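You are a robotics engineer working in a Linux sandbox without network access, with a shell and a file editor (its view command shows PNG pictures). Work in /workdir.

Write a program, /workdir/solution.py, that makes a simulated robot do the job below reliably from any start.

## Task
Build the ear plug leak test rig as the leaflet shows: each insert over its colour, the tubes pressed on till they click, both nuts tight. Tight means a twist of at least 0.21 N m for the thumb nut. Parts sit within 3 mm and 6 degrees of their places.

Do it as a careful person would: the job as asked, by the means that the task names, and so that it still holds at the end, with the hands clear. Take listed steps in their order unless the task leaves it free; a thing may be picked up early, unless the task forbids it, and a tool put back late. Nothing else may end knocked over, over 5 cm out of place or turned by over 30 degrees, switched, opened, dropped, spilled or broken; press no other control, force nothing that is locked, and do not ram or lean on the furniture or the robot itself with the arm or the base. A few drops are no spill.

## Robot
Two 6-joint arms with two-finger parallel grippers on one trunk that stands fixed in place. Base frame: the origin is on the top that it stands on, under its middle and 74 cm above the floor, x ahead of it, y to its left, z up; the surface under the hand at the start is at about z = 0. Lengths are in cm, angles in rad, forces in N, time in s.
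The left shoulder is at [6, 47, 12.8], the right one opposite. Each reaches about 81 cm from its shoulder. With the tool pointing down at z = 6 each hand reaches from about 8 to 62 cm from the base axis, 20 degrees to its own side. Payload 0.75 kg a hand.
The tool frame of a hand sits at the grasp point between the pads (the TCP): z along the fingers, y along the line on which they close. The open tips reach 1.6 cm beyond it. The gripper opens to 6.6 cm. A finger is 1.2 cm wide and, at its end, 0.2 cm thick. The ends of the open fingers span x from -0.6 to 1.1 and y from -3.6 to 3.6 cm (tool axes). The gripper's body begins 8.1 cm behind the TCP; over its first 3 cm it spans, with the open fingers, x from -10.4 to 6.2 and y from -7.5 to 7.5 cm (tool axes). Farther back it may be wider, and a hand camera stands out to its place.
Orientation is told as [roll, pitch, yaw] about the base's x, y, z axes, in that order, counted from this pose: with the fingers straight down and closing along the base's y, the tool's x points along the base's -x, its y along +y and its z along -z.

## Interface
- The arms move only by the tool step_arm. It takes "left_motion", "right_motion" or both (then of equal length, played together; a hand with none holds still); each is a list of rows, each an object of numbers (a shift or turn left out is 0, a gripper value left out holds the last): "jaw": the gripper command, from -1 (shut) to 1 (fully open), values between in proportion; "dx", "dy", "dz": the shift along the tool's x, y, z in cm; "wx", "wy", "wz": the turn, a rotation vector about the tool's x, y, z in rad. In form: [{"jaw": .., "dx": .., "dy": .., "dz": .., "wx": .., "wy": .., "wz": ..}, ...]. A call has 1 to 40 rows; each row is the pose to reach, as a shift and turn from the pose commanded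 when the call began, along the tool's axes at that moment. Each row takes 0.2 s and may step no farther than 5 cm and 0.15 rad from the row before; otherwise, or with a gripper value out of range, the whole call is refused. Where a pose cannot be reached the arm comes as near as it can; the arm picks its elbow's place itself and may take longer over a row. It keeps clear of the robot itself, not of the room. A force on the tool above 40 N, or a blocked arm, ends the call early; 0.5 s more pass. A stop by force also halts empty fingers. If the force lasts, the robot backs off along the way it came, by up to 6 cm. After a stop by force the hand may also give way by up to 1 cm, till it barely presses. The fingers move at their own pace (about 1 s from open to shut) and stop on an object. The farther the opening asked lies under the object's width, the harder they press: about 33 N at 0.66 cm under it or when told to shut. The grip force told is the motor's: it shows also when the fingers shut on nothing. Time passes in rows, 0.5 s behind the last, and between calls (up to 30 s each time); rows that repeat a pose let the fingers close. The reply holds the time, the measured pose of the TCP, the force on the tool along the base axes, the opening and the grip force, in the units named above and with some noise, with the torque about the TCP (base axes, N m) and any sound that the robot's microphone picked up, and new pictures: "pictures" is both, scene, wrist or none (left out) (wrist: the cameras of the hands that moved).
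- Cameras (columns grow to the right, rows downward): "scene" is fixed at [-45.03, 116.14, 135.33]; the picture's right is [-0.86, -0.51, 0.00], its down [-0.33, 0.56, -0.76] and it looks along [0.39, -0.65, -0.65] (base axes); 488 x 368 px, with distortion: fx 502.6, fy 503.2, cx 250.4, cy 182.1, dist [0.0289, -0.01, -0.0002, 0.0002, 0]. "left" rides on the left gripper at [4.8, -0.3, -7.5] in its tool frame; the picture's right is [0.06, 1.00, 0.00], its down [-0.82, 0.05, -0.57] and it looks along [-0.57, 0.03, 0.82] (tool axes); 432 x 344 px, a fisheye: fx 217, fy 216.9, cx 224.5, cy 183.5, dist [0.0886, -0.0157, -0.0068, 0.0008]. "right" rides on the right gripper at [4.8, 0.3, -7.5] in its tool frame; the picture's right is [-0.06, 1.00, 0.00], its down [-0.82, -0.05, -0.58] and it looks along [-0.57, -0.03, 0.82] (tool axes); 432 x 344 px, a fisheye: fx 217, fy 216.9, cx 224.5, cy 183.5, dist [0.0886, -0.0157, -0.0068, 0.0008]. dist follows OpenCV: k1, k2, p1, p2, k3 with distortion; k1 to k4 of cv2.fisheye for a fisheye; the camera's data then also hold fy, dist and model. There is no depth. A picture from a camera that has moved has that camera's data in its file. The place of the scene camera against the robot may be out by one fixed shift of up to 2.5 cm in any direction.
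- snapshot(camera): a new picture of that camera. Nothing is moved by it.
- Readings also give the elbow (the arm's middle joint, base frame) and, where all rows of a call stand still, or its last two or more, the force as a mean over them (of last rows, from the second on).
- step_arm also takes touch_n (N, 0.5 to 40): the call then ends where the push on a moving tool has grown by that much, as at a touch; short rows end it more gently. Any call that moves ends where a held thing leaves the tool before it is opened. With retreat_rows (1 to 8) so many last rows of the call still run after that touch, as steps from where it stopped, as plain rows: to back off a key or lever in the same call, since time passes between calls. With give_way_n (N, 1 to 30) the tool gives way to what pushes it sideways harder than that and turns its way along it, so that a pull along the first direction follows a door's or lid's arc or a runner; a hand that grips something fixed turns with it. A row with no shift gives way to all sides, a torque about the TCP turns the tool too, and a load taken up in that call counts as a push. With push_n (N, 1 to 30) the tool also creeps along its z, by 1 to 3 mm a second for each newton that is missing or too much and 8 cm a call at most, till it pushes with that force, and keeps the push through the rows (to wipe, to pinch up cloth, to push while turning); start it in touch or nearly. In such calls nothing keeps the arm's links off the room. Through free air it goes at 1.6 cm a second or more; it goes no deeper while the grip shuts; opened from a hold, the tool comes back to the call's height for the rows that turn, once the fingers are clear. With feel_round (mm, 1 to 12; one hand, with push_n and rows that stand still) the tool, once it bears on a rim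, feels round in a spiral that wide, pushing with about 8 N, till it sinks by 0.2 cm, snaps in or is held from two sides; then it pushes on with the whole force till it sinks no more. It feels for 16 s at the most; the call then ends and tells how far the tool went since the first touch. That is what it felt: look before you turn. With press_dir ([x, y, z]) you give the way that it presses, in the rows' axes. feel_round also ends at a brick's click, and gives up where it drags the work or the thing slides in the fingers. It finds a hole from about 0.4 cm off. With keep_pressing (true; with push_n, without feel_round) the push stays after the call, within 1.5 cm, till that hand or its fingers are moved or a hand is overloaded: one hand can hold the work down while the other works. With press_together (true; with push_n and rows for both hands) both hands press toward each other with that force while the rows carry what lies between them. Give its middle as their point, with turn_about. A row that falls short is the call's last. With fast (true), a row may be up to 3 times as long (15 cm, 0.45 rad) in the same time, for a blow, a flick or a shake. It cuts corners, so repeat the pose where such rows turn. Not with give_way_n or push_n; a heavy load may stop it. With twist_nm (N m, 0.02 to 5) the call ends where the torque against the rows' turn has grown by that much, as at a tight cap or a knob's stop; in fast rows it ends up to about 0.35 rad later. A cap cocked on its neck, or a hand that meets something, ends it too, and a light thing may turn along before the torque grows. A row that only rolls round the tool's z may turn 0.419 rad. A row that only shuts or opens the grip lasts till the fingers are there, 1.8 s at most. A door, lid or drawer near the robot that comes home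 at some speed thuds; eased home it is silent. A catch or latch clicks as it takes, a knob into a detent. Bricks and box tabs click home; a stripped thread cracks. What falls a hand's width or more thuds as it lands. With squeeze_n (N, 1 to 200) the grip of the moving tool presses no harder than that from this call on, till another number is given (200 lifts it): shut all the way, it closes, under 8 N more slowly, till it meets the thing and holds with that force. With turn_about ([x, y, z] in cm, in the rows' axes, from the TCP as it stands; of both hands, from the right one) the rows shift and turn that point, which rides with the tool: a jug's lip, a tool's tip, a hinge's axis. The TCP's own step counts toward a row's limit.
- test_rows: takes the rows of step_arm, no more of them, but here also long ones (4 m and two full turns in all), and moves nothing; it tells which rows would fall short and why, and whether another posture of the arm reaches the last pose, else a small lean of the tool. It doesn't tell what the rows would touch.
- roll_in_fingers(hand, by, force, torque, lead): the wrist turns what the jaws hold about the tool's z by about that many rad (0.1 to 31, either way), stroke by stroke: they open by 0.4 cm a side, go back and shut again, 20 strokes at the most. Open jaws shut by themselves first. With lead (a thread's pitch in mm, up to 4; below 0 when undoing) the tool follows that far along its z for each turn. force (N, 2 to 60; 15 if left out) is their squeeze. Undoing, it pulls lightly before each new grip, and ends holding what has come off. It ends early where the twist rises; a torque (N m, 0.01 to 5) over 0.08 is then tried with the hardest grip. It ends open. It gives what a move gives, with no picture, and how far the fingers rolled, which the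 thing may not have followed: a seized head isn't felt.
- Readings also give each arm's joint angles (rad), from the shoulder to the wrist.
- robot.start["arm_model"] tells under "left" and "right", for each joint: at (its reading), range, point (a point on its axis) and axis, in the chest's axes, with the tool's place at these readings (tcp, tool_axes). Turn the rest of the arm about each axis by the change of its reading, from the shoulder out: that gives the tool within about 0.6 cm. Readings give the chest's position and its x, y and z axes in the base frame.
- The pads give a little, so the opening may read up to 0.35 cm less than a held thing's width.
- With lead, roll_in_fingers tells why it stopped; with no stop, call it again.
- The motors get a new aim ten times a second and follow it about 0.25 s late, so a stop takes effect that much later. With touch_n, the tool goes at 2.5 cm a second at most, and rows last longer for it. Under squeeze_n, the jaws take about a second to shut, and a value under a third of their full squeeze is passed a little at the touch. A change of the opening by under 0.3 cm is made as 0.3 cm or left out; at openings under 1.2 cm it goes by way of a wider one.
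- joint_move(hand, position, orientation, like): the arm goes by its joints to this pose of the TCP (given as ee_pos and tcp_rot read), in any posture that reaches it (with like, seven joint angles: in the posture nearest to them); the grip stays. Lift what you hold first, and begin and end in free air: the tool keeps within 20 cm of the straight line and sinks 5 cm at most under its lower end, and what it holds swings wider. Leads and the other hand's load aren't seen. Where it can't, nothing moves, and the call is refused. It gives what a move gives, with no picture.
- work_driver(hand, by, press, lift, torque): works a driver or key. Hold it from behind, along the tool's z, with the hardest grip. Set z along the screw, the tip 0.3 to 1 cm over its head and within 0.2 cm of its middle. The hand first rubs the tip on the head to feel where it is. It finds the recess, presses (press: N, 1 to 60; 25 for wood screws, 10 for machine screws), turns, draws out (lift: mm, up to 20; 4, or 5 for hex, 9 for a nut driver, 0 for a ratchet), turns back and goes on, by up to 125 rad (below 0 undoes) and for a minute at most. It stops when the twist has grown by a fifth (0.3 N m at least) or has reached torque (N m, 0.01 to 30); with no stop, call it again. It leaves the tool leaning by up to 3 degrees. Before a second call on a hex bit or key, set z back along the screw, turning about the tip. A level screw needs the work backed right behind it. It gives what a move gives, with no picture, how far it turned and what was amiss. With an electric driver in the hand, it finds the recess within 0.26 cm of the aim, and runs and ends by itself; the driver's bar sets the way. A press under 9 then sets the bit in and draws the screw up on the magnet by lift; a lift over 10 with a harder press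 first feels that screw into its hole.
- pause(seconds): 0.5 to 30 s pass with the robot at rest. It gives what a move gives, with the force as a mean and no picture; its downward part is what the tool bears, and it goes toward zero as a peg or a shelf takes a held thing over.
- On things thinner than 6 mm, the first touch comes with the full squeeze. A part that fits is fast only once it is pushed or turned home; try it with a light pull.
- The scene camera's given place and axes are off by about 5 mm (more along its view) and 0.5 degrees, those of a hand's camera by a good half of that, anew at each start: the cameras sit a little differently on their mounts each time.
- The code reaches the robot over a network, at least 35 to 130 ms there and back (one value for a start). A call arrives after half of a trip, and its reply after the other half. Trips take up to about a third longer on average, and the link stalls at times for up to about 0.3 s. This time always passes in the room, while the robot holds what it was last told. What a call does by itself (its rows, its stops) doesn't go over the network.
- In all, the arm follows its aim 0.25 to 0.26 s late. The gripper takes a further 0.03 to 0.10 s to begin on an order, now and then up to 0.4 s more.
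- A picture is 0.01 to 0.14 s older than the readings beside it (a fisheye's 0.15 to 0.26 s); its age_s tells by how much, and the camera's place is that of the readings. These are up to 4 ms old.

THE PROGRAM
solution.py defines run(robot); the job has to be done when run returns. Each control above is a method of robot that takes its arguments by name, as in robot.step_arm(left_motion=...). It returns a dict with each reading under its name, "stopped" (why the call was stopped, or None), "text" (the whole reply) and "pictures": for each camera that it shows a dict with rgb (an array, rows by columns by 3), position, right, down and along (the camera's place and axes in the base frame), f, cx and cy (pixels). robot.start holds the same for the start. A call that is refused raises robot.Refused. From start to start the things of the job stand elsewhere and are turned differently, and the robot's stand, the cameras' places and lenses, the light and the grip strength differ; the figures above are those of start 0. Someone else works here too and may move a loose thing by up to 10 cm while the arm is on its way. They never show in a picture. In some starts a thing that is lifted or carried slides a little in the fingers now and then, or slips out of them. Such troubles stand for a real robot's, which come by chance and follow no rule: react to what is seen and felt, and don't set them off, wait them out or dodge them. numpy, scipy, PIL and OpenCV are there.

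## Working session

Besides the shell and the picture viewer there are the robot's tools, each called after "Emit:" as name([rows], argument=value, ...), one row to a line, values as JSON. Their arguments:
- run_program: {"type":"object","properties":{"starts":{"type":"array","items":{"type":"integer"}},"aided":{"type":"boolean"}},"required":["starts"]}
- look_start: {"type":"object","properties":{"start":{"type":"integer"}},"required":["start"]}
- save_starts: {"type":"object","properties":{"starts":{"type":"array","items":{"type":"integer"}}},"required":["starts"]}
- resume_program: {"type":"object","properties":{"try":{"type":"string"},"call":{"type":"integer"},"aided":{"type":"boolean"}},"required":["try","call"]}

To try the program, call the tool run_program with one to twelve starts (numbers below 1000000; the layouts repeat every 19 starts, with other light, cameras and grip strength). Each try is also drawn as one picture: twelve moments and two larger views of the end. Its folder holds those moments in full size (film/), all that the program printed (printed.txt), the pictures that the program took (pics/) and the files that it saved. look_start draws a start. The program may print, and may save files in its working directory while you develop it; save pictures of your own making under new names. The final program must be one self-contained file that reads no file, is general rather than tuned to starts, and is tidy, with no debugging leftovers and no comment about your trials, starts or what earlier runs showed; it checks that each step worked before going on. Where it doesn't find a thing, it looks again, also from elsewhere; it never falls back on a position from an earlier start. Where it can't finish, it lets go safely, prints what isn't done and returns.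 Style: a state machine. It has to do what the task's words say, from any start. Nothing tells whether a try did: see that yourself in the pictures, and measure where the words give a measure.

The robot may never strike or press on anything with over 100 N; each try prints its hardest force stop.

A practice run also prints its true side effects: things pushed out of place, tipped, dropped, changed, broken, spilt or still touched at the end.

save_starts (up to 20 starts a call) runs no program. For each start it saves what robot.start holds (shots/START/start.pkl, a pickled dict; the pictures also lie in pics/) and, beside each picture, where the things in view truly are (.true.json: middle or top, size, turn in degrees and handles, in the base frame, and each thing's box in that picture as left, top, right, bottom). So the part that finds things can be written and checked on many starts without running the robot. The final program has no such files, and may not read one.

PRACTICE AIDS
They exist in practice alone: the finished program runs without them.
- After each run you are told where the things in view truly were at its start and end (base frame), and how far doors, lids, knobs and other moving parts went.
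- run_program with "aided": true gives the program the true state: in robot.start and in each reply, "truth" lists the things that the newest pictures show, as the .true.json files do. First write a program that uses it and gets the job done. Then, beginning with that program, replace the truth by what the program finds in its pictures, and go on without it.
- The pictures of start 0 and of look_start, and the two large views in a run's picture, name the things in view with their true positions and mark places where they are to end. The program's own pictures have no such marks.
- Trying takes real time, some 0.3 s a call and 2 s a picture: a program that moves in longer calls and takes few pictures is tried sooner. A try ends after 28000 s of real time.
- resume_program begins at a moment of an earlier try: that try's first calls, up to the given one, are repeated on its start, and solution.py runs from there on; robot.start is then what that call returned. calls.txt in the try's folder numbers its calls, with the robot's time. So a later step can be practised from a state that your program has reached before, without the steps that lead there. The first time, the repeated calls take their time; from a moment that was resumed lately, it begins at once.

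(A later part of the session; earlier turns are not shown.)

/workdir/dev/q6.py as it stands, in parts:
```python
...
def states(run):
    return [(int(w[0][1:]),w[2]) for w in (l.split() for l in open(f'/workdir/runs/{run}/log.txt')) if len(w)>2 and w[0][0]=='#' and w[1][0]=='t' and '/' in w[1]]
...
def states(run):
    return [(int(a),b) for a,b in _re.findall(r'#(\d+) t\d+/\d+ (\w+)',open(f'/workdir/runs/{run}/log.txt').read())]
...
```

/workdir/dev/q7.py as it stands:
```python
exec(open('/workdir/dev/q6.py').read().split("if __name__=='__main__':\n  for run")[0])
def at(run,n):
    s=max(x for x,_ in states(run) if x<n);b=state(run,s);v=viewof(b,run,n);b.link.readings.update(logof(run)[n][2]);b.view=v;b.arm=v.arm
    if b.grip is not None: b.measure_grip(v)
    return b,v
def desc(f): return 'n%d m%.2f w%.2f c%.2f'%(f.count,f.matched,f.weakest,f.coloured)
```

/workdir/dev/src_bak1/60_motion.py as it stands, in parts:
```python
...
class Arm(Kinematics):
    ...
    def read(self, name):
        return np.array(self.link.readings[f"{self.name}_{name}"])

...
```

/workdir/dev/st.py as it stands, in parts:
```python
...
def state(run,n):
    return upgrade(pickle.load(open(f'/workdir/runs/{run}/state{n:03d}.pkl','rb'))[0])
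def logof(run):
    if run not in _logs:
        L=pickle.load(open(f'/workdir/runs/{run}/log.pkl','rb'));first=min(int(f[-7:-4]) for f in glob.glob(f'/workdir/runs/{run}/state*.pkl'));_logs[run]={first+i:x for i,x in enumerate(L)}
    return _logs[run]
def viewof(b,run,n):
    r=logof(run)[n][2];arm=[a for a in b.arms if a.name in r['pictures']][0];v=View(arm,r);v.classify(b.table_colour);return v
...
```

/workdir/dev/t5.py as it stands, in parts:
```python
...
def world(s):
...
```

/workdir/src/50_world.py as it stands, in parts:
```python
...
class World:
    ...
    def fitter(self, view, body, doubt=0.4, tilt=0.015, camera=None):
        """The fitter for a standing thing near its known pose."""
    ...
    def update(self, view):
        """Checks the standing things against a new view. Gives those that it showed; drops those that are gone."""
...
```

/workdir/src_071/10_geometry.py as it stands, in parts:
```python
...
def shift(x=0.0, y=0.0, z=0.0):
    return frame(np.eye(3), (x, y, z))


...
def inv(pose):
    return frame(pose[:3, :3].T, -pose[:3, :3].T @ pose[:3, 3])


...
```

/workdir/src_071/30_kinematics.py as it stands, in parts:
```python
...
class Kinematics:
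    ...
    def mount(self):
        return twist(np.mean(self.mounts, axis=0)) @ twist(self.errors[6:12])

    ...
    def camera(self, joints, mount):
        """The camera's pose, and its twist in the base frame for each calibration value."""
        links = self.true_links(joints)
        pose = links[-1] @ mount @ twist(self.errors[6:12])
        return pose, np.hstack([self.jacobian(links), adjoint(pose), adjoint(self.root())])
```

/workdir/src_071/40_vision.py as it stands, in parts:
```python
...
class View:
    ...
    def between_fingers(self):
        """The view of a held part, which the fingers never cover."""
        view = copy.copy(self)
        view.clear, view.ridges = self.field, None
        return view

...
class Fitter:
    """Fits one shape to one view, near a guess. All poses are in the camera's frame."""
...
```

View /workdir/dev/m.png

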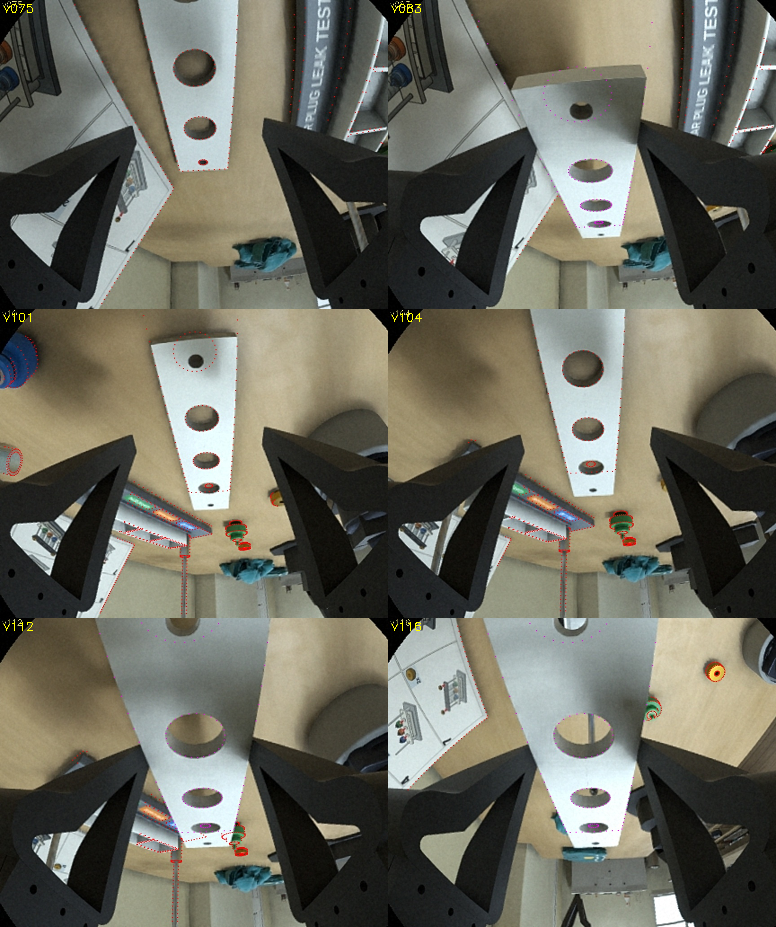

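```bash
cd /workdir && cat src/40_vision.py
```

```text
# ------------------------------------------------------------------------------------ vision

# Chroma (log red/green, log blue/green) of each material, counted from the table's.
TONES = {"table": (0.0, 0.0), "grey": (-0.18, 0.27), "blue": (-0.65, 0.72), "green": (-0.72, -0.13),
         "orange": (0.38, -0.42), "brass": (0.08, -0.68), "teal": (-0.84, 0.35)}
TONE_INDEX = {name: index for index, name in enumerate(TONES)}
UNCLEAR = -1  # stands for the material where a pixel is too bright or too dark to tell


class View:
    """One picture of a hand camera, with the readings that go with it."""

    def __init__(self, arm, reply):
        self.arm, self.lens = arm, reply["pictures"][arm.name]
        self.joints = arm.read_joints(reply)
        self.opening = reply[arm.name + "_gripper_width"]
        axes = Rotation.from_matrix(np.array([self.lens[k] for k in ("right", "down", "along")]).T)
        self.mount = inv(arm.nominal_tool(self.joints)) @ frame(axes.as_matrix(), self.lens["position"])
        arm.mounts.append(untwist(self.mount))
        image = cv2.GaussianBlur(self.lens["rgb"].astype(np.float32), (0, 0), 0.7)
        self.size = np.array(image.shape[1::-1])
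        self.slopes = cv2.Sobel(image, -1, 1, 0) / 8, cv2.Sobel(image, -1, 0, 1) / 8
        log = np.log(cv2.GaussianBlur(image, (0, 0), 0.7) + 6)
        self.colour = np.dstack([log[..., 0] - log[..., 1], log[..., 2] - log[..., 1], log.mean(2)])
        rows, columns = np.indices(image.shape[:2])
        self.field = np.pad(np.hypot(columns - self.lens["cx"], rows - self.lens["cy"])[4:-4, 4:-4] < 250, 4)
        self.clear = self.clear_of_fingers()
        self.tones = self.ridges = None
        self.loads = []  # the shape of what the hand holds, with its pose in the camera's frame

    def camera(self):
        return self.arm.camera(self.joints, self.mount)[0]

    def project(self, points):
        """Pixels of points that are given in the camera's frame."""
        radius = np.hypot(points[..., 0], points[..., 1]) + 1e-9
        angle = np.minimum(np.arctan2(radius, points[..., 2]), 1.35)
        scale = angle * np.polyval(np.r_[self.lens["dist"][3::-1], 1], angle ** 2) / radius
        return points[..., :2] * scale[..., None] * (self.lens["f"], self.lens["fy"]) + (self.lens["cx"], self.lens["cy"])

    def pick(self, layer, pixels):
        index = np.clip(np.rint(pixels), 0, self.size - 1).astype(int)
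        return layer[index[..., 1], index[..., 0]]

    def clear_of_fingers(self):
        """The pixels that show neither the fingers nor the rim of the lens."""
        covered = np.zeros(self.size[::-1], np.uint8)
        for finger in self.project(apply(inv(self.arm.mount()), fingers(self.opening))):
            for near, far in zip(finger, finger[1:]):
                cv2.fillConvexPoly(covered, cv2.convexHull(np.vstack([near, far]).astype(np.int32)), 1)
        gap = cv2.distanceTransform(1 - covered, cv2.DIST_L2, 3)
        dark = ((self.lens["rgb"].max(2) < 62) & (gap < self.arm.mount_doubt)).astype(np.uint8)
        dark = cv2.dilate(cv2.morphologyEx(dark, cv2.MORPH_OPEN, np.ones((3, 3))), np.ones((7, 7)))
        return self.field & (gap > 3) & (dark == 0)

    def between_fingers(self):
        """The view of a held part, which the fingers never cover."""
        view = copy.copy(self)
        view.clear, view.ridges = self.field, None
        return view

    def classify(self, table_colour):
        """Names each pixel's material, after following the picture's white balance."""
        pixels = self.colour[self.clear][::5]
        for _ in range(2):
            alike = pixels[norm(pixels[:, :2] - table_colour[:2]) < 0.15]
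            if len(alike) > 1000:
                table_colour = np.median(alike, axis=0)
        self.colour = self.colour - table_colour
        self.tones = np.argmin([norm(self.colour[..., :2] - tone) for tone in TONES.values()], axis=0)
        extreme = (self.lens["rgb"][..., :2].min(2) > 240) | (self.colour[..., 2] < -0.9)
        self.tones[(self.tones == TONE_INDEX["table"]) & extreme] = UNCLEAR

    def find_edges(self, pixels, normals, printed, reach):
        """The offset along each normal to the likeliest edge, and whether there is one."""
        steps = np.arange(-reach - 1, reach + 1.01, 0.5)
        across = pixels[:, None] + steps[:, None] * normals[:, None]
        rise = 0
        for side in (-1.2, 0, 1.2):
            at = (across + side * (normals[:, None, ::-1] * (1, -1))).astype(np.float32)
            for axis in (0, 1):
                rise = rise + cv2.remap(self.slopes[axis], at, None, cv2.INTER_LINEAR) * normals[:, None, None, axis] / 3
        rise = np.where(printed[:, None], 3 * np.gradient(rise.mean(2), axis=1), norm(rise))
        peak = (rise[:, 1:-1] > rise[:, :-2]) & (rise[:, 1:-1] >= rise[:, 2:])
        merit = peak * np.minimum(rise[:, 1:-1], 14) * np.exp(-0.5 * (steps[1:-1] / (0.6 * reach)) ** 2)
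        best = merit.argmax(1) + 1
        before, top, after = (rise[np.arange(len(pixels)), best + k] for k in (-1, 0, 1))
        offset = steps[best] + np.clip(0.25 * (before - after) / np.minimum(before - 2 * top + after, -1e-6), -0.5, 0.5)
        return offset, peak.any(1) & (top > 3.0)

    def ridge_maps(self):
        """Blurred edge strength for eight directions of the normal."""
        if self.ridges is None:
            strength = [np.minimum(norm(self.slopes[0] * np.float32(np.cos(a)) + self.slopes[1] * np.float32(np.sin(a))), 12)
                        for a in np.arange(8) * np.pi / 8]
            pure = [np.where(self.clear, np.maximum(strength[k] - 0.7 * strength[k - 4], 0), np.float32(1)) for k in range(8)]
            self.ridges = np.array([cv2.GaussianBlur(layer, (0, 0), 1.5) for layer in pure])
        return self.ridges


class Edges(NamedTuple):
    """The edge points of a thing that are in sight."""
    points: np.ndarray
    runs: np.ndarray      # the thing's axis along which each edge runs
    printed: np.ndarray
    pixels: np.ndarray
    normals: np.ndarray
    jacobian: np.ndarray  # how far each pixel moves along its normal with the thing's pose


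@dataclass
class Fit:
    """A thing's pose in a camera's frame, with what the edges say about it (twists in the thing's frame)."""
    pose: np.ndarray
    information: np.ndarray = None
    target: np.ndarray = None
    count: int = 0       # edge points in sight
    matched: float = 0   # the share of them that lies on an edge
    weakest: float = 0   # that share for the edges of the worst direction or end
    coloured: float = 0  # the share of the surface in sight that has the thing's colour
    whole: bool = False  # both ends are in sight

    def plausible(self):
        """Enough for a thing that is expected just there."""
        return self.count >= 20 and self.matched > 0.45 and self.weakest > 0.33

    def good(self):
        crisp = self.count >= 45 and self.matched > 0.72 and self.weakest > 0.5
        return self.plausible() and self.matched > 0.55 and (self.coloured > 0.5 or crisp)

    def sure(self):
        """Enough to move the whole rig by."""
        return self.good() and self.count > 80 and self.matched > 0.7

    def beats(self, other):
        return self.good() and (self.matched > other.matched + 0.1 or not other.plausible())

    def merit(self):
        return self.count * self.matched * self.good()


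class Fitter:
    """Fits one shape to one view, near a guess. All poses are in the camera's frame."""

    EDGE_SIGMA = 0.7

    def __init__(self, view, shape, tone, guess, axes, sigma, blockers=()):
        self.view, self.shape, self.tone, self.guess, self.blockers = view, shape, tone, guess, blockers
        self.stiffness = adjoint(inv(axes) @ guess) / np.asarray(sigma)[:, None]

    def in_sight(self, points):
        seen = (points[:, 2] > 0.5) & self.view.pick(self.view.clear, self.view.project(points))
        for shape, pose in self.blockers:
            if seen.any():
                seen[seen] = ~shape.hides(inv(pose)[:3, 3], apply(inv(pose), points[seen]), grow=0.05)
        return seen

    def edges(self, pose):
        eye = inv(pose)[:3, 3]
        points, tangents, printed = self.shape.outline(eye)
        seen = ~self.shape.hides(eye, points) & self.in_sight(apply(pose, points))
        points, tangents = points[seen], tangents[seen]
        pixels = self.view.project(apply(pose, points))
        slopes = np.stack([self.view.project(apply(pose, points + 0.01 * axis)) - pixels for axis in np.eye(3)], 1) / 0.01
        along = np.einsum("nk,nkd->nd", tangents, slopes)
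        normals = unit(along)[:, ::-1] * (-1, 1)
        pull = np.einsum("nkd,nd->nk", slopes, normals)
        edges = Edges(points, abs(tangents).argmax(1), printed[seen], pixels, normals, np.c_[np.cross(points, pull), pull])
        return Edges(*(column[norm(along) > 0.22 * norm(pull)] for column in edges))  # none that is seen end on

    def surface(self, pose):
        """Points a little inside the thing that nothing else covers."""
        middle = self.shape.skin.mean(0)
        points = middle + 0.75 * (self.shape.skin[self.shape.skin[:, 2] < 9] - middle)
        return points[self.in_sight(apply(pose, points))]

    def refine(self, pose, reaches=(4, 3, 2, 2)):
        prior = self.stiffness.T @ self.stiffness
        for reach in reaches:
            points, runs, printed, pixels, normals, jacobian = self.edges(pose)
            if len(pixels) < 12:
                return Fit(pose)
            offsets, found = self.view.find_edges(pixels, normals, printed, reach)
            step = np.zeros(6)
            for _ in range(4):
                weights = found / (1 + (4 * (offsets - jacobian @ step) / reach) ** 2) / self.EDGE_SIGMA ** 2
                information = jacobian.T @ (weights[:, None] * jacobian)
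                pull = jacobian.T @ (weights * offsets)
                step = np.linalg.solve(information + prior, pull - prior @ untwist(inv(self.guess) @ pose))
            pose = pose @ twist(step)
        target = np.linalg.solve(information + 0.05 * prior, pull - information @ step)
        range_sigma = norm(pose[:3, 3]) * 0.3 / (np.ptp(pixels, axis=0).max() + 1)
        noise = np.diag([0.002] * 3 + [0.04] * 3) ** 2
        noise[3:, 3:] += range_sigma ** 2 * np.outer(unit(pose[:3, 3]), unit(pose[:3, 3]))
        noise = adjoint(inv(pose)) @ noise @ adjoint(inv(pose)).T
        hits = found & (abs(offsets - jacobian @ step) < 1.0)
        ends = self.shape.ends(points)
        ways = [runs == axis for axis in range(3 if len(ends) > 1 else 2)]  # a small thing's flanks tell little
        weakest = min((hits[group].sum() + 3) / (group.sum() + 4) for group in ends + ways)
        return Fit(pose, np.linalg.solve(np.eye(6) + information @ noise, information), target, len(pixels),
                   hits.mean(), weakest, self.share(pose, self.tone), min(map(sum, ends)) >= 8)

    def share(self, pose, tone):
        """How much of the thing's place shows this material; low where little of it is in sight."""
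        tones = self.view.pick(self.view.tones, self.view.project(apply(pose, self.surface(pose))))
        return np.sum(tones == TONE_INDEX[tone]) / (np.sum(tones != UNCLEAR) + 3)

    def search(self):
        """The pose within the guess's doubt that best lies on edges and on the thing's colour."""
        points, _, _, _, normals, _ = self.edges(self.guess)
        if len(points) < 12:
            return self.guess
        rng = np.random.default_rng(0)
        keep = rng.permutation(len(points))[:120]
        direction = np.rint(np.arctan2(normals[keep, 1], normals[keep, 0]) * 8 / np.pi).astype(int) % 8
        probes = np.vstack([points[keep], rng.permutation(self.surface(self.guess))[:30]])
        ridges, toned = self.view.ridge_maps(), self.view.tones == TONE_INDEX[self.tone]
        mean, scatter, scale = np.zeros(6), np.eye(6), np.linalg.inv(self.stiffness)
        for count in (1500, 1000, 500, 400, 400, 300, 300):
            trials = rng.multivariate_normal(mean, scatter, count)
            twists = trials @ scale.T
            moved = probes @ Rotation.from_rotvec(twists[:, :3]).as_matrix().transpose(0, 2, 1) + twists[:, None, 3:]
            index = np.clip(np.rint(self.view.project(apply(self.guess, moved))), 0, self.view.size - 1).astype(int)
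            on_edge, inside = index[:, :len(keep)], index[:, len(keep):]
            score = ridges[direction, on_edge[..., 1], on_edge[..., 0]].mean(1) - 0.03 * (trials ** 2).sum(1)
            score += 3 * toned[inside[..., 1], inside[..., 0]].sum(1) / max(inside.shape[1], 1)
            best = trials[np.argsort(-score)[:30]]
            mean, scatter = best.mean(0), 1.5 * np.cov(best.T) + 0.001 * np.eye(6)
        return self.guess @ twist(scale @ mean)

    def run(self, thorough=False):
        fit = self.refine(self.guess)
        if thorough or fit.matched < 0.75 or not fit.good():
            fit = max(fit, self.refine(self.search(), (3, 2, 2)), key=Fit.merit)
        return fit
```

```bash
cd /workdir && cat src/50_world.py
```

```text
# ------------------------------------------------------------------------------------- world

@dataclass(eq=False)
class Body:
    kind: str
    tone: str
    pose: np.ndarray
    seat: np.ndarray = None  # its pose on the base, once it is part of the rig
    fallen: bool = False     # it may lie on something else
    sightings: list = field(default_factory=list)  # (arm, joints, mount, fit) since it last moved

    def __post_init__(self):
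        self.shape = SHAPES[self.kind]

    @property
    def centre(self):
        return apply(self.pose, self.shape.skin.mean(0))

    def freedom(self):
        """How far it may be from its reckoned pose: turns about the x, y and z of the table, and shifts along them."""
        lean = 1.0 if self.fallen and self.kind not in TIPPED else 1e-5
        return lean, lean, 1.0, 30, 30, 30 if self.fallen else 1e-5

    def settle(self):
        """Takes a fallen thing to rest on the bare table, unless it shows to lie higher."""
        pose, rest, skin = self.pose, RESTING[self.kind][0], self.shape.skin
        if self.kind not in TIPPED:
            x, y = (self.pose @ inv(rest))[:2, 0]
            pose = shift(*self.centre[:2]) @ turn(z=np.arctan2(y, x)) @ rest
        pose = shift(z=-apply(pose, skin)[:, 2].min()) @ pose
        if (apply(self.pose, skin) - apply(pose, skin))[:, 2].max() < 0.6:
            self.pose, self.fallen = pose, False

    def evidence(self):
        return sum(fit.count * (fit.matched - 0.25) for *_, fit in self.sightings)

    def is_near(self, pose):
        """Whether the pose lies within 3 mm and 6 degrees of this one."""
        swing = untwist(inv(self.pose) @ pose)[:3 if self.shape.boxes else 2]
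        return norm(apply(pose, self.shape.skin.mean(0)) - self.centre) < 0.3 and norm(swing) < 0.1


# How each thing lies on the table: its pose from the middle of its footprint, and that footprint.
LYING_TUBE = shift(x=-4.0, z=1.55) @ turn(y=np.pi / 2)
LEANING_LEAFLET = shift(y=-4.0, z=0.53) @ turn(x=np.pi / 3)
RESTING = {"leaflet": (LEANING_LEAFLET, 42.0, 8.0), "deck": (np.eye(4), 22.4, 5.0), "bar": (np.eye(4), 22.4, 4.0),
           "tray": (np.eye(4), 15.6, 4.4), "tube": (LYING_TUBE, 8.0, 3.2), "insert": (np.eye(4), 3.4, 3.4),
           "nut": (np.eye(4), 2.6, 2.6)}
# The same for things that have fallen so that they stand on edge or on end.
UPENDED = {"deck": (shift(y=0.5, z=2.5) @ turn(x=np.pi / 2), 22.4, 2.4), "tube": (np.eye(4), 3.4, 3.4),
           "bar": (shift(y=0.6, z=2.0) @ turn(x=np.pi / 2), 22.4, 2.2)}
TIPPED = {"insert": (53, 90, 122.5), "nut": (90, 180)}  # the other tilts at which a part comes to rest, in degrees
INVENTORY = [(kind, "grey") for kind in ("leaflet", "deck", "bar", "tray", "tube", "tube", "tube")]
INVENTORY += [("insert", colour) for colour in LABELS] + [("nut", "brass")] * 2
# What belongs to the robot and stands on the table: the trunk and the feet of the arms.
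FIXTURES = [Body("trunk", "grey", np.eye(4))] + [Body("foot", "grey", shift(6.0, y)) for y in (-47.0, 47.0)]
CELL = 0.4
GRID = np.stack(np.meshgrid(np.arange(-16, 68, CELL), np.arange(-64, 64, CELL), [1.0]), -1)[:, :, 0]


def resting_poses(kind):
    """For each way in which a thing can lie, the usual one first: the poses about the origin that differ."""
    rest, length, width = RESTING[kind]
    ways = [[turn(z=yaw) @ rest for yaw in np.arange(1 if length == width else 8) * np.pi / 8]]
    for tilt in TIPPED.get(kind, ()):
        skin = apply(turn(y=np.radians(tilt)), SHAPES[kind].skin)
        rest = shift(-skin[:, 0].mean(), 0, -skin[:, 2].min()) @ turn(y=np.radians(tilt))
        ways.append([turn(z=yaw) @ rest for yaw in np.arange(1 if tilt == 180 else 8) * np.pi / 4])
    return ways


class TopView:
    """Several views merged into a plan of the table, to find things by their footprints."""

    def __init__(self, views, tall):
        cells = GRID.reshape(-1, 3)
        self.votes = {name: np.zeros(len(cells)) for name in [*TONES, "dark", "all"]}
        for view in views:
            camera = view.camera()
            local = apply(inv(camera), cells)
            pixels = view.project(local)
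            seen = (local[:, 2] > 0) & view.pick(view.clear, pixels) & (norm(local) < 2.2 * camera[2, 3])
            for body in tall:
                eye = apply(inv(body.pose), camera[:3, 3])
                seen[seen] = ~body.shape.hides(eye, apply(inv(body.pose), cells[seen]), grow=0.5)
            weight = seen * (camera[2, 3] / norm(local)) ** 4
            tones = view.pick(view.tones, pixels)
            for name, index in TONE_INDEX.items():
                self.votes[name] += weight * (tones == index)
            self.votes["dark"] += weight * (tones == TONE_INDEX["grey"]) * (view.pick(view.colour, pixels)[:, 2] < -0.3)
            self.votes["all"] += weight
        self.known = self.votes["all"] > 0

    def erase(self, body):
        self.known &= body.shape.distance(apply(inv(body.pose), GRID.reshape(-1, 3))) > 0.8

    def candidates(self, kind, tone, count, rest, length, width):
        """The likeliest poses of a thing that rests in the given way, best first."""
        votes = {"bar": self.votes["dark"], "deck": self.votes["grey"] - self.votes["dark"]}.get(kind, self.votes[tone])
        share = (self.known * votes / (self.votes["all"] + 1e-9)).reshape(GRID.shape[:2]).astype(np.float32)
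        known = self.known.reshape(share.shape).astype(np.float32)
        reach = int((np.hypot(length, width) / 2 + 2.5) / CELL)
        x, y = np.meshgrid(*[CELL * np.arange(-reach, reach + 1)] * 2)
        yaws = [0.0] if length == width else np.arange(-np.pi, 0, 2.0 / max(length, 15))
        best, best_yaw = np.zeros(share.shape), np.zeros(share.shape)
        for yaw in yaws:
            along, across = x * np.cos(yaw) + y * np.sin(yaw), y * np.cos(yaw) - x * np.sin(yaw)
            outside = np.maximum(abs(along) - length / 2, abs(across) - width / 2)
            border = (outside > 0.3) & (outside < 1.8) & ((across < 0) | (kind != "leaflet"))
            inner, outer = ((zone / zone.sum()).astype(np.float32) for zone in (outside < 0, border))
            blur = [cv2.filter2D(layer, -1, zone, borderType=cv2.BORDER_CONSTANT)
                    for layer, zone in ((share, inner), (known, inner), (share, outer), (known, outer))]
            score = blur[0] / np.maximum(blur[1], 0.75) - blur[2] / np.maximum(blur[3], 0.5)
            best_yaw[score > best] = yaw
            best = np.maximum(best, score)
        for _ in range(count):
            cell = np.unravel_index(best.argmax(), best.shape)
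            if best[cell] < (0.12 if tone == "brass" else 0.4):  # brass glares white from straight above
                return
            yield shift(*GRID[cell][:2]) @ turn(z=best_yaw[cell]) @ rest
            best[norm(GRID - GRID[cell]) < 0.3 * length + 2] = 0


class World:
    """Where the things are, and the calibration of both arms, from all the pictures so far."""

    def __init__(self, arms):
        self.arms = arms
        self.base = None
        self.bodies = []   # the base and every part that is not in a hand
        self.retired = []  # things as they lay before they moved: these still calibrate
        self.unfound = list(INVENTORY)
        self.last_seen = {}

    def loose(self, kind, tone):
        return [body for body in self.bodies if (body.kind, body.tone) == (kind, tone) and body.seat is None]

    def seated(self, kind, seat):
        """The part of this kind that stands at the seat, or None."""
        return next((body for body in self.bodies
                     if body.kind == kind and body.seat is not None and norm((body.seat - seat)[:2, 3]) < 1), None)

    def fitter(self, view, body, doubt=0.4, tilt=0.015, camera=None):
        """The fitter for a standing thing near its known pose."""
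        to_camera = inv(view.camera() if camera is None else camera)
        blockers = [(other.shape, to_camera @ other.pose) for other in self.bodies if other is not body] + view.loads
        yaw = min(1.5 * doubt / np.ptp(body.shape.skin, axis=0).max(), 0.3)
        axes = to_camera @ shift(*body.centre[:2], body.pose[2, 3])
        sigma = (tilt, tilt, yaw, doubt, doubt, min(doubt, 0.3 + 10 * tilt))
        return Fitter(view, body.shape, body.tone, to_camera @ body.pose, axes, sigma, blockers)

    def note(self, view, body, fit):
        body.sightings.append((view.arm, view.joints, view.mount, fit))

    def forget(self, body):
        """The thing has moved or may have: its earlier sightings no longer place it."""
        if body.sightings:
            self.retired.append(copy.copy(body))
        body.sightings = []

    def solve(self, rounds=2):
        """Gauss-Newton over the calibration and the poses of all things seen on the table."""
        things = [body for body in self.bodies + self.retired if body.sightings]
        slot = {arm: 18 * k + np.arange(18) for k, arm in enumerate(self.arms)}
        size = 18 * len(self.arms)
        for _ in range(rounds):
            hessian = np.diag(np.hstack([CALIBRATION_SIGMA] * len(self.arms) + [body.freedom() for body in things]) ** -2)
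            gradient = hessian @ np.r_[np.concatenate([arm.errors for arm in self.arms]), np.zeros(6 * len(things))]
            for k, body in enumerate(things):
                to_body, sliding = adjoint(inv(body.pose)), adjoint(shift(*body.centre))
                for arm, joints, mount, fit in body.sightings:
                    camera, by_errors = arm.camera(joints, mount)
                    miss = untwist(inv(fit.pose) @ inv(camera) @ body.pose) - fit.target
                    jacobian = to_body @ np.hstack([-by_errors, sliding])
                    weighted = jacobian.T @ fit.information / (1 + miss @ fit.information @ miss / 16)
                    index = np.r_[slot[arm], size + 6 * k + np.arange(6)]
                    hessian[np.ix_(index, index)] += weighted @ jacobian
                    gradient[index] += weighted @ miss
            step = -np.linalg.solve(hessian, gradient)
            for arm in self.arms:
                arm.errors = arm.errors + step[slot[arm]]
            for body, move in zip(things, step[size:].reshape(-1, 6)):
                body.pose = shift(*body.centre) @ twist(move) @ shift(*-body.centre) @ body.pose
        self.move_rig(self.base.pose)

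    def move_rig(self, pose):
        self.base.pose = pose
        for body in self.bodies:
            if body.seat is not None:
                body.pose = self.base.pose @ body.seat

    @staticmethod
    def bases_from_labels(view):
        """The poses of the base that pairs of blue and green patches suggest."""
        camera = view.camera()
        cells = GRID.reshape(-1, 3) + (0, 0, BASE_TOP - 1.0)
        local = apply(inv(camera), cells)
        pixels = view.project(local)
        tones = np.where(view.pick(view.clear, pixels) & (norm(local) < 55), view.pick(view.tones, pixels), 0)
        spots = []
        for colour in ("blue", "green"):
            patches = (tones == TONE_INDEX[colour]).reshape(GRID.shape[:2]).astype(np.uint8)
            _, _, stats, middles = cv2.connectedComponentsWithStats(cv2.dilate(patches, np.ones((3, 3))))
            spots.append(GRID[0, 0, :2] + CELL * middles[1:][stats[1:, cv2.CC_STAT_AREA] > 25])
        return [shift(*(blue + green) / 2) @ turn(z=np.arctan2(*(green - blue)[::-1])) @ shift(y=-LABEL_Y)
                for blue, green in itertools.product(*spots) if abs(norm(green - blue) - 10.4) < 1.5]

    def find_base(self, views):
        """Locks on to the base by its labels, which gives the first calibration."""
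        for view in views:
            for pose in self.bases_from_labels(view):
                fit = self.fitter(view, Body("base", "grey", pose), 0.5, 0.04).run(thorough=True)
                if fit.good() and fit.count > 120 and fit.matched > 0.7:
                    if self.base is None:
                        self.base = Body("base", "grey", pose)
                        self.bodies.insert(0, self.base)
                    self.note(view, self.base, fit)
                    self.solve(4)
                    break

    def join(self, plate):
        """A plate on the posts has no play, so its edges count as the base's from now on."""
        self.bodies.remove(plate)
        self.base.shape = self.base.shape.topped_with(plate.shape, plate.seat[2, 3])

    def refind_base(self, view):
        """Moves the rig to another place, if the view shows it there clearly better."""
        known, unmoved = self.base.pose, self.fitter(view, self.base).run()
        for pose in [known] + self.bases_from_labels(view):
            self.move_rig(pose)
            fit = self.fitter(view, self.base, 1.0).run(thorough=True)
            if fit.sure() and fit.beats(unmoved):
                self.forget(self.base)
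                self.note(view, self.base, fit)
                self.solve(4)
                return
        self.move_rig(known)

    def sight(self, views, body, doubt, tilt=0.015):
        """Notes the thing in each view that shows it well; tells in how many it should have shown."""
        chances = 0
        for view in sorted(views, key=lambda view: norm(view.camera()[:3, 3] - body.centre)):
            camera = view.camera()
            local = apply(inv(camera), body.centre)
            if norm(local) < 2.2 * camera[2, 3] and (body.kind in ("base", "leaflet") or
                                                     view.pick(view.clear, view.project(local))):
                fit = self.fitter(view, body, doubt, tilt).run()
                chances += fit.count >= 20
                if fit.good():
                    self.note(view, body, fit)
        return chances

    def recognise(self, views, guess, glimpse=False):
        """Adds a thing near the guess if the views bear it out, and gives it. A fallen one may lie any way up.
        A glimpse will do for a thing that is to be inspected afterwards."""
        trials, doubt, tilt = [guess], 2.0 if guess.kind == "leaflet" else 0.7, 0.015
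        if guess.fallen and guess.kind in TIPPED:
            trials = [Body(guess.kind, guess.tone, shift(*guess.centre[:2]) @ pose, fallen=True)
                      for way in resting_poses(guess.kind) for pose in way]
        elif guess.fallen:
            doubt, tilt = 1.2, 0.08
        chances = {body: self.sight(views, body, doubt, tilt) for body in trials}
        body = max(trials, key=Body.evidence)
        fits = [fit for *_, fit in body.sightings]
        certain = any(fit.whole and (len(fits) > 1 or fit.sure() or body.fallen) for fit in fits)
        if len(fits) < max(0.4 * chances[body], 1) or not (certain or glimpse):
            return None
        self.unfound.remove((body.kind, body.tone))
        self.bodies.append(body)
        self.solve(3)
        if body.fallen:
            body.settle()
            self.solve()
        return body

    def detect(self, views, wanted, fallen=False):
        """Adds those of the wanted things that the views show, and gives them."""
        plan = TopView(views, [body for body in self.bodies if body.kind in ("base", "leaflet") or body.seat is not None])
        for body in FIXTURES + self.bodies:
            plan.erase(body)
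        found = []
        for (kind, tone), count in Counter(wanted).items():
            ways = [RESTING[kind]] + ([UPENDED[kind]] if fallen and kind in UPENDED else [])
            for pose in itertools.chain(*(plan.candidates(kind, tone, count + 3, *way) for way in ways)):
                if count and (body := self.recognise(views, Body(kind, tone, pose, fallen=fallen), glimpse=fallen)):
                    plan.erase(body)
                    found.append(body)
                    count -= 1
        return found

    def resight(self, views):
        """Fits everything afresh in the views, now that the calibration is better."""
        for body in self.bodies:
            earlier, body.sightings = body.sightings, []
            self.sight(views, body, 0.3)
            body.sightings = body.sightings or earlier
        self.solve(3)

    def update(self, view):
        """Checks the standing things against a new view. Gives those that it showed; drops those that are gone."""
        camera, shown = view.camera(), []
        for body in [body for body in self.bodies if body.seat is None and norm(body.centre - camera[:3, 3]) < 42]:
            fitter = self.fitter(view, body)
            fit = fitter.run()
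            if fit.plausible():
                miss = untwist(inv(fit.pose) @ fitter.guess) - fit.target
                moved = miss @ fit.information @ miss > 60
                if moved and not (fit.good() if body.kind in WIDTH else fit.sure()):
                    continue
                if moved:
                    self.forget(body)
                if fit.good():
                    self.note(view, body, fit)
                if fit.good() or body is not self.base:
                    shown.append(body)
            elif (body.kind in WIDTH and fitter.share(fitter.guess, "table") > 0.6
                  and norm(body.centre - camera[:3, 3]) < 2 * camera[2, 3]):
                self.lose(body)
        self.solve()
        return shown

    def base_as_seen(self, view):
        """The base's pose as the newest view has it: the calibration leaves a millimetre or so in each posture."""
        fit, to_camera = self.base.sightings[-1][-1], inv(view.camera())
        miss = untwist(inv(fit.pose) @ to_camera @ self.base.pose) - fit.target
        scatter = adjoint(inv(fit.pose)) * ([0.004] * 3 + [0.15] * 3)
        gain = scatter @ scatter.T @ fit.information
        return self.base.pose @ twist(-np.linalg.solve(np.eye(6) + gain, gain @ miss))

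    def remove(self, body):
        self.forget(body)
        self.bodies.remove(body)

    def lose(self, body):
        if body in self.bodies:
            self.remove(body)
        self.unfound.append((body.kind, body.tone))
        self.last_seen[body.kind, body.tone] = body.centre
```

```bash
cd /workdir && sed -n 75,174p src/20_shapes.py
```

```text
        rays = np.where(abs(rays) < 1e-9, 1e-9, rays)
        hidden = np.zeros(len(points), bool)
        for low, high in self.boxes:
            a, b = (low - grow - eye) / rays, (high + grow - eye) / rays
            hidden |= np.maximum(np.minimum(a, b).max(1), 0) < np.minimum(np.maximum(a, b).min(1), 1)
        for x, radius, bottom, top in self.rods:
            origin, square = eye[:2] - [x, 0], (rays[:, :2] ** 2).sum(1)
            middle = -rays[:, :2] @ origin / square
            half = np.sqrt(np.maximum(middle ** 2 - (origin @ origin - (radius + grow) ** 2) / square, 0))
            a, b = (bottom - grow - eye[2]) / rays[:, 2], (top + grow - eye[2]) / rays[:, 2]
            enter, leave = np.maximum(middle - half, np.minimum(a, b)), np.minimum(middle + half, np.maximum(a, b))
            hidden |= np.maximum(enter, 0) < np.minimum(leave, 1)
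        return hidden

    def distance(self, points):
        """Signed distance of each point from the thing."""
        excess = [abs(points - (low + high) / 2) - (high - low) / 2 for low, high in self.boxes]
        excess += [np.c_[np.hypot(points[:, 0] - x, points[:, 1]) - radius,
                         abs(points[:, 2] - (bottom + top) / 2) - (top - bottom) / 2]
                   for x, radius, bottom, top in self.rods]
        return np.min([norm(np.maximum(e, 0)) + np.minimum(e.max(1), 0) for e in excess], axis=0)


POSTS = (-9.8, 9.8)
POST_TOP, THREAD_END = 19.0, 16.6
NUT_START, NUT_END, LEAD = 17.75, 17.0, 0.125 / (2 * np.pi)  # where the thread takes the nut, the bar's top, cm per rad
LABELS = {"blue": -5.2, "orange": 0.0, "green": 5.2}
LABEL_Y, BASE_TOP = -3.94, 1.6


def make_shapes():
    """Each part's frame lies in the middle of its underside, with x along its long side."""
    base = Shape().box(11.76, 4.94, 1.54)
    tray = Shape().box(7.8, 2.17, 2.6).rectangle(0, 0, 7.56, 1.93, 2.6)
    deck = Shape().box(11.2, 2.5, 1.0)
    bar = Shape().box(11.2, 2.0, 1.2)
    for x in LABELS.values():
        base.rectangle(x, LABEL_Y, 2.17, 0.88, BASE_TOP)
        deck.circle(x, 1.26, 1.0)
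        bar.circle(x, 0.92, 1.2)
    for x in POSTS:
        base.rod(x, 0.88, BASE_TOP, 5.6).rod(x, 0.39, 5.6, POST_TOP, rims=())
        deck.circle(x, 0.42, 1.0)
        bar.circle(x, 0.41, 1.2)
    tray.boxes[0][1][2] = 2.45  # its dividers end below the rim
    for x in (-2.71, -2.43, 2.43, 2.71):
        tray.edge(np.outer(spread(-1.6, 1.6, 0.6), [0, 1, 0]) + [x, 0, 2.45], [0, 1, 0])
    insert = Shape().rod(0, 1.11, 0, 1.0, rims=(0,)).rod(0, 1.905, 1.0, 2.2).rod(0, 1.215, 2.2, 3.21, rims=())
    insert.circle(0, 0.78, 3.39).rod(0, 0.28, 3.39, 4.4, rims=())
    for z in (2.64, 2.82, 3.21):
        insert.circle(0, 1.22, z, fine=True)
    tube = Shape().rod(0, 1.59, 0, 8.0).circle(0, 1.25, 0).circle(0, 1.25, 8.0)
    for z in range(2, 7):
        tube.circle(0, 1.57, z, printed=True)
    nut = Shape().rod(0, 0.88, 0, 0.45, rims=(0,)).rod(0, 1.41, 0.45, 1.5, rims=(1,)).rod(0, 1.47, 0.42, 1.2, rims=(0,))
    nut.circle(0, 0.44, 0).circle(0, 0.44, 1.5)
    leaflet = Shape().rectangle(0, 14.85, 21.05, 14.85, 0)
    leaflet.boxes.append((np.array([-21.05, 0, -6.0]), np.array([21.05, 29.7, 0])))
    leaflet.skin = box_skin((-19, 2, -0.1), (19, 28, 0), 3.0)
    trunk = Shape().rod(0, 4.9, 0, 8.0).rod(-1.5, 4.5, 8.0, 60.0)
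    foot = Shape().rod(0, 11.0, 0, 6.0).rod(0, 7.0, 6.0, 17.0)
    return {"base": base, "tray": tray, "deck": deck, "insert": insert, "tube": tube, "bar": bar, "nut": nut,
            "leaflet": leaflet, "trunk": trunk, "foot": foot}


SHAPES = make_shapes()
WIDTH = {"tray": 4.4, "deck": 5.0, "bar": 4.0, "insert": 3.8, "tube": 3.2, "nut": 2.9}  # between the fingers

FINGERTIP = np.array([0.15, 0.0, 1.7])  # the middle of the fingers' ends, in the tool's frame
# Cross sections of a finger along the tool's z: z, x from, x to, y from, y to (y from the pad).
FINGER = np.array([[1.7, -0.4, 0.7, 0.0, 0.22], [0.0, -0.95, 1.1, 0.12, 0.87], [-2.0, -1.5, 1.62, 0.25, 1.52],
                   [-4.0, -2.15, 2.1, 0.4, 2.2], [-5.3, -2.55, 2.9, 0.45, 2.65], [-6.4, -2.1, 2.1, 0.5, 2.6],
                   [-8.1, -1.9, 2.0, 0.5, 2.65]])
# The rest of the hand: rail, motor, bracket and its box, camera, wrist.
HAND_BOXES = [((-3.6, -7.5, -10.6), (2.7, 7.5, -8.1)), ((-4.0, -3.2, -13.6), (2.0, 3.2, -10.6)),
              ((-7.0, -2.0, -13.5), (-4.0, 2.0, -10.8)), ((-11.2, -2.7, -13.5), (-7.0, 2.7, -9.3)),
              ((2.7, -1.0, -9.2), (6.2, 1.0, -6.9)), ((-3.6, -3.6, -22.0), (3.6, 3.6, -13.6))]
HAND_SKIN = np.vstack([box_skin(low, high, 1.3) for low, high in HAND_BOXES])
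HAND_MIDDLES, HAND_HALVES = np.mean(HAND_BOXES, axis=1), np.ptp(HAND_BOXES, axis=1) / 2
POST_CORES = np.array([(x, 0, z) for x in POSTS for z in np.arange(POST_TOP - 0.2, 8, -0.7)])


def finger_sections():
    """Points round each cross section of one finger, from the tip back."""
    sections = []
    for z in spread(FINGER[-1, 0], FINGER[0, 0], 0.7)[::-1]:
        x0, x1, y0, y1 = (np.interp(-z, -FINGER[:, 0], FINGER[:, k]) for k in range(1, 5))
        sections.append([(x, y, z) for x in np.linspace(x0, x1, 5) for y in (y0, y1)])
    return np.array(sections)


FINGER_SECTIONS = finger_sections()


def fingers(opening):
    """The sections of both fingers in the tool's frame."""
    one = FINGER_SECTIONS + [0, opening / 2, 0]
    return np.array([one, one * [1, -1, 1]])
```

```bash
cd /workdir && cat > dev/q23.py <<'E'
exec(open('/workdir/dev/q7.py').read())
run='076_start126'
print(states(run)[:20])
for n in (83,85,86,88,112,114,116,127):
    s=max(x for x,_ in states(run) if x<=n);b=state(run,s);v=viewof(b,run,n);b.link.readings.update(logof(run)[n][2]);b.view=v;b.arm=v.arm
    if b.grip is None: print(n,'nogrip');continue
    to_camera, held = inv(v.arm.mount()), inv(b.grip)
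    blockers = [(body.shape, inv(v.camera()) @ body.pose) for body in b.world.bodies]
    out=[]
    for dx in (-10.4,-5.2,0,5.2,10.4):
        f=Fitter(v.between_fingers(), b.part.shape, b.part.tone, to_camera @ held@shift(x=dx), to_camera @ shift(z=1.0), (0.01, .1, 0.01, .3, 0.05, .3), blockers).run()
        out.append('%5.1f '%dx+desc(f)+' whole%d'%f.whole)
    print(n,b.grip[:3,3].round(1),*out,sep='\n   ')
for n,s in ((101,101),(104,104),(156,156)):
    b=state(run,s);v=viewof(b,run,n);b.view=v
    d=[x for x in b.world.bodies if x.kind=='deck'][0];P=d.pose
    for dx in (-5.2,0,5.2):
        d.pose=P@shift(x=dx);f=b.world.fitter(v,d).run();print(n,dx,desc(f),f.whole)
E
python dev/q23.py
```

```text
[(0, 'survey'), (39, 'plan'), (39, 'choose'), (39, 'approach'), (42, 'grasp'), (50, 'carry'), (52, 'arrive'), (54, 'seat'), (65, 'release'), (72, 'plan'), (72, 'check'), (72, 'advance'), (72, 'plan'), (72, 'look_ahead'), (72, 'choose'), (72, 'approach'), (75, 'grasp'), (83, 'carry'), (85, 'arrive'), (85, 'recover')]
83
   [-2.8  0.   1.8]
   -10.4 n76 m0.38 w0.39 c0.36 whole0
    -5.2 n117 m0.63 w0.59 c0.52 whole0
     0.0 n156 m0.72 w0.56 c0.59 whole0
     5.2 n196 m0.95 w0.75 c0.79 whole1
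    10.4 n190 m0.69 w0.37 c0.79 whole1
85
   [-2.9 -0.   1.8]
   -10.4 n76 m0.32 w0.30 c0.57 whole0
    -5.2 n117 m0.59 w0.46 c0.64 whole0
     0.0 n156 m0.74 w0.56 c0.69 whole0
     5.2 n196 m0.96 w0.75 c0.86 whole1
    10.4 n192 m0.70 w0.41 c0.92 whole1
86
   [-2.9 -0.   1.8]
   -10.4 n76 m0.42 w0.39 c0.57 whole0
    -5.2 n117 m0.62 w0.50 c0.64 whole0
     0.0 n156 m0.75 w0.62 c0.71 whole0
     5.2 n196 m0.95 w0.75 c0.86 whole1
    10.4 n191 m0.73 w0.43 c0.92 whole1
88
   [-2.9 -0.   1.8]
   -10.4 n76 m0.38 w0.33 c0.49 whole0
    -5.2 n117 m0.56 w0.42 c0.63 whole0
     0.0 n156 m0.72 w0.44 c0.69 whole0
     5.2 n196 m0.93 w0.75 c0.88 whole1
    10.4 n192 m0.66 w0.25 c0.87 whole1
112
   [1.1 0.  1.9]
   -10.4 n49 m0.55 w0.30 c0.92 whole0
    -5.2 n89 m0.63 w0.42 c0.78 whole0
     0.0 n129 m0.78 w0.57 c0.80 whole0
     5.2 n168 m0.91 w0.75 c0.86 whole1
    10.4 n196 m0.61 w0.12 c0.88 whole1
114
   [1.1 0.  1.9]
   -10.4 n49 m0.31 w0.19 c0.24 whole0
    -5.2 n89 m0.55 w0.35 c0.44 whole0
     0.0 n129 m0.72 w0.57 c0.59 whole0
     5.2 n168 m0.90 w0.67 c0.66 whole1
    10.4 n196 m0.59 w0.20 c0.80 whole1
116
   [1.1 0.  2. ]
   -10.4 n49 m0.41 w0.30 c0.88 whole0
    -5.2 n89 m0.65 w0.42 c0.76 whole0
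     0.0 n129 m0.73 w0.50 c0.79 whole0
     5.2 n168 m0.92 w0.75 c0.80 whole1
    10.4 n196 m0.67 w0.38 c0.88 whole1
127
   [1.1 0.  2. ]
   -10.4 n47 m0.49 w0.30 c0.90 whole0
    -5.2 n89 m0.61 w0.38 c0.76 whole0
     0.0 n129 m0.71 w0.50 c0.77 whole0
     5.2 n168 m0.91 w0.75 c0.80 whole1
    10.4 n196 m0.67 w0.37 c0.86 whole1
101 -5.2 n113 m0.65 w0.53 c0.75 False
101 0 n154 m0.76 w0.43 c0.77 False
101 5.2 n196 m0.98 w0.75 c0.86 True
104 -5.2 n76 m0.75 w0.50 c0.85 False
104 0 n116 m0.86 w0.57 c0.81 False
104 5.2 n157 m1.00 w0.75 c0.83 FalseTraceback (most recent call last):
  File "/workdir/dev/q23.py", line 16, in <module>
    d=[x for x in b.world.bodies if x.kind=='deck'][0];P=d.pose
      ~~~~~~~~~~~~~~~~~~~~~~~~~~~~~~~~~~~~~~~~~~~~~^^^
IndexError: list index out of range
```

```bash
cd /workdir && cp -r src src_076 && sed -n 1,74p src/20_shapes.py; cat dev/q18.py; cat dev/q6.py | head -40
```

```text
# ------------------------------------------------------------------------------------ shapes

class Shape:
    """Boxes and upright rods that fill a thing, and the edges that a camera sees of it."""

    def __init__(self):
        self.boxes, self.rods = [], []
        self.points, self.tangents = np.zeros((0, 3)), np.zeros((0, 3))
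        self.printed = np.zeros(0, bool)  # a thin dark line, not the border between two faces
        self.fine = np.zeros(0, bool)     # a detail that shows only from close by
        self.skin = np.zeros((0, 3))

    def edge(self, points, tangents, printed=False, fine=False):
        self.points = np.vstack([self.points, points])
        self.fine = np.r_[self.fine, np.full(len(points), fine)]
        self.printed = np.r_[self.printed, np.full(len(points), printed)]
        self.tangents = np.vstack([self.tangents, np.broadcast_to(tangents, points.shape)])
        return self

    def rectangle(self, x, y, half_x, half_y, z):
        for side in (-1, 1):
            along, across = spread(0.3 - half_x, half_x - 0.3, 0.8), spread(0.3 - half_y, half_y - 0.3, 0.6)
            self.edge(np.outer(along, [1, 0, 0]) + [x, y + side * half_y, z], [1, 0, 0])
            self.edge(np.outer(across, [0, 1, 0]) + [x + side * half_x, y, z], [0, 1, 0])
        return self

    def circle(self, x, radius, z, printed=False, fine=False):
        spokes = ring(1, int(10 + (7 if printed else 14) * radius))
        return self.edge(radius * spokes + [x, 0, z], np.cross([0, 0, 1], spokes), printed, fine)

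    def box(self, half_x, half_y, top):
        low, high = np.array([-half_x, -half_y, 0]), np.array([half_x, half_y, top])
        self.boxes.append((low, high))
        self.skin = np.vstack([self.skin, box_skin(low, high, 1.0)])
        return self.rectangle(0, 0, half_x, half_y, 0).rectangle(0, 0, half_x, half_y, top)

    def rod(self, x, radius, bottom, top, rims=(0, 1)):
        self.rods.append((x, radius, bottom, top))
        self.skin = np.vstack([self.skin] + [ring(radius, 12) + [x, 0, z] for z in spread(bottom, top, 1.0)])
        for end in rims:
            self.circle(x, radius, (bottom, top)[end])
        return self

    def topped_with(self, plate, z):
        """A copy with a plate lying on it at this height."""
        both, lift = copy.deepcopy(self), (0, 0, z)
        both.boxes += [(low + lift, high + lift) for low, high in plate.boxes]
        both.skin = np.vstack([self.skin, plate.skin + lift])
        return both.edge(plate.points + lift, plate.tangents)

    def outline(self, eye):
        """Edge points and their directions, with the flanks of the rods as seen from the eye."""
        kept = ~self.fine | (norm(eye) < 20)
        points = [self.points[kept]]
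        for x, radius, bottom, top in self.rods:
            bearing = np.arctan2(eye[1], eye[0] - x)
            opening = np.arccos(radius / max(np.hypot(eye[0] - x, eye[1]), radius))
            heights = np.outer(spread(bottom + 0.2, top - 0.2, 0.6), [0, 0, 1])
            for angle in (bearing - opening, bearing + opening):
                points.append(heights + [x + radius * np.cos(angle), radius * np.sin(angle), 0])
        points = np.vstack(points)
        flanks = len(points) - kept.sum()
        tangents = np.vstack([self.tangents[kept], np.tile([0, 0, 1], (flanks, 1))])
        return points, tangents, np.pad(self.printed[kept], (0, flanks))

    def ends(self, points):
        """Which of the points lie at the one end of a long thing, and which at the other."""
        size = np.ptp(self.skin, axis=0)
        way = ((points - self.skin.min(0)) / size)[:, size.argmax()]
        return [way < 0.2, way > 0.8] if size.max() > 6 else [way < np.inf]

    def hides(self, eye, points, grow=-0.04):
        """Which of the points the thing covers, seen from the eye."""
        rays = points - eye
exec(open('/workdir/dev/sv.py').read())
for d in sys.argv[1:]:
    s=int(d.split('start')[1]);w,V,arms=survey(d);w.detect(V,w.unfound)
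    for a in arms.values(): a.mount_doubt=8
    for v in V: v.clear=v.clear_of_fingers()
    w.resight(V);E=[];T=truth(s)
    for b in w.bodies:
        nm={'deck':'plate'}.get(b.kind,b.kind);ts=[t for t in T if nm in t['name']]
        if ts and b.kind!='leaflet':
            c=b.centre if b.kind!='base' else b.pose[:3,3]
            E.append(min(norm(np.array(t['centre'][:2])-c[:2]) for t in ts))
    L=[b for b in w.bodies if b.kind=='leaflet']
    print(s,'err med %.1f max %.1f'%(np.median(E)*10,max(E)*10),'least sightings',min((len(b.sightings),b.kind) for b in w.bodies),'leaflet',[(len(b.sightings),round(float(np.median([f.matched for *_,f in b.sightings])),2)) for b in L],w.unfound or '',flush=True)
exec(open('/workdir/dev/st.py').read())
def states(run):
    return [(int(w[0][1:]),w[2]) for w in (l.split() for l in open(f'/workdir/runs/{run}/log.txt')) if len(w)>2 and w[0][0]=='#' and w[1][0]=='t' and '/' in w[1]]
import re as _re
def states(run):
    return [(int(a),b) for a,b in _re.findall(r'#(\d+) t\d+/\d+ (\w+)',open(f'/workdir/runs/{run}/log.txt').read())]
if __name__=='__main__':
  for run in sys.argv[1:]:
    S=states(run);L=logof(run)
    for (s,nm),(e,_) in zip(S,S[1:]):
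        if nm not in('run_down','tighten'): continue
        b=state(run,s);o=[];ang=0;prev=None
        if nm=='tighten': b.part=min([x for x in b.world.bodies if x.kind=='nut'],key=lambda x:norm((x.seat-b.step.seat)[:3,3]))
        for n in range(s+1,e+1):
            r=L[n][2];arm=[a for a in b.arms if a.name+'_motion' in L[n][1] or L[n][1].get('hand')==a.name][0];b.arm=arm;b.link.readings.update(r)
            if prev is not None and arm.squeezing and prev[1]: d=arm.spun-prev[0];ang+=d;b.sink_nut(LEAD*d)
            prev=arm.spun,arm.squeezing
            if r.get('pictures') and nm=='run_down':
                b.view=viewof(b,run,n);b.world.update(b.view);p=b.fit_part(0.3)
                o.append('--' if p is None else '%.0f'%((p[2,3]-b.part.pose[2,3])*100))
        print(run[-2:],nm[:3],b.step.seat[0,3],'%.1f rad'%ang,' '.join(o))
        if run.endswith('40') and s>660: break
    _logs.clear()
```

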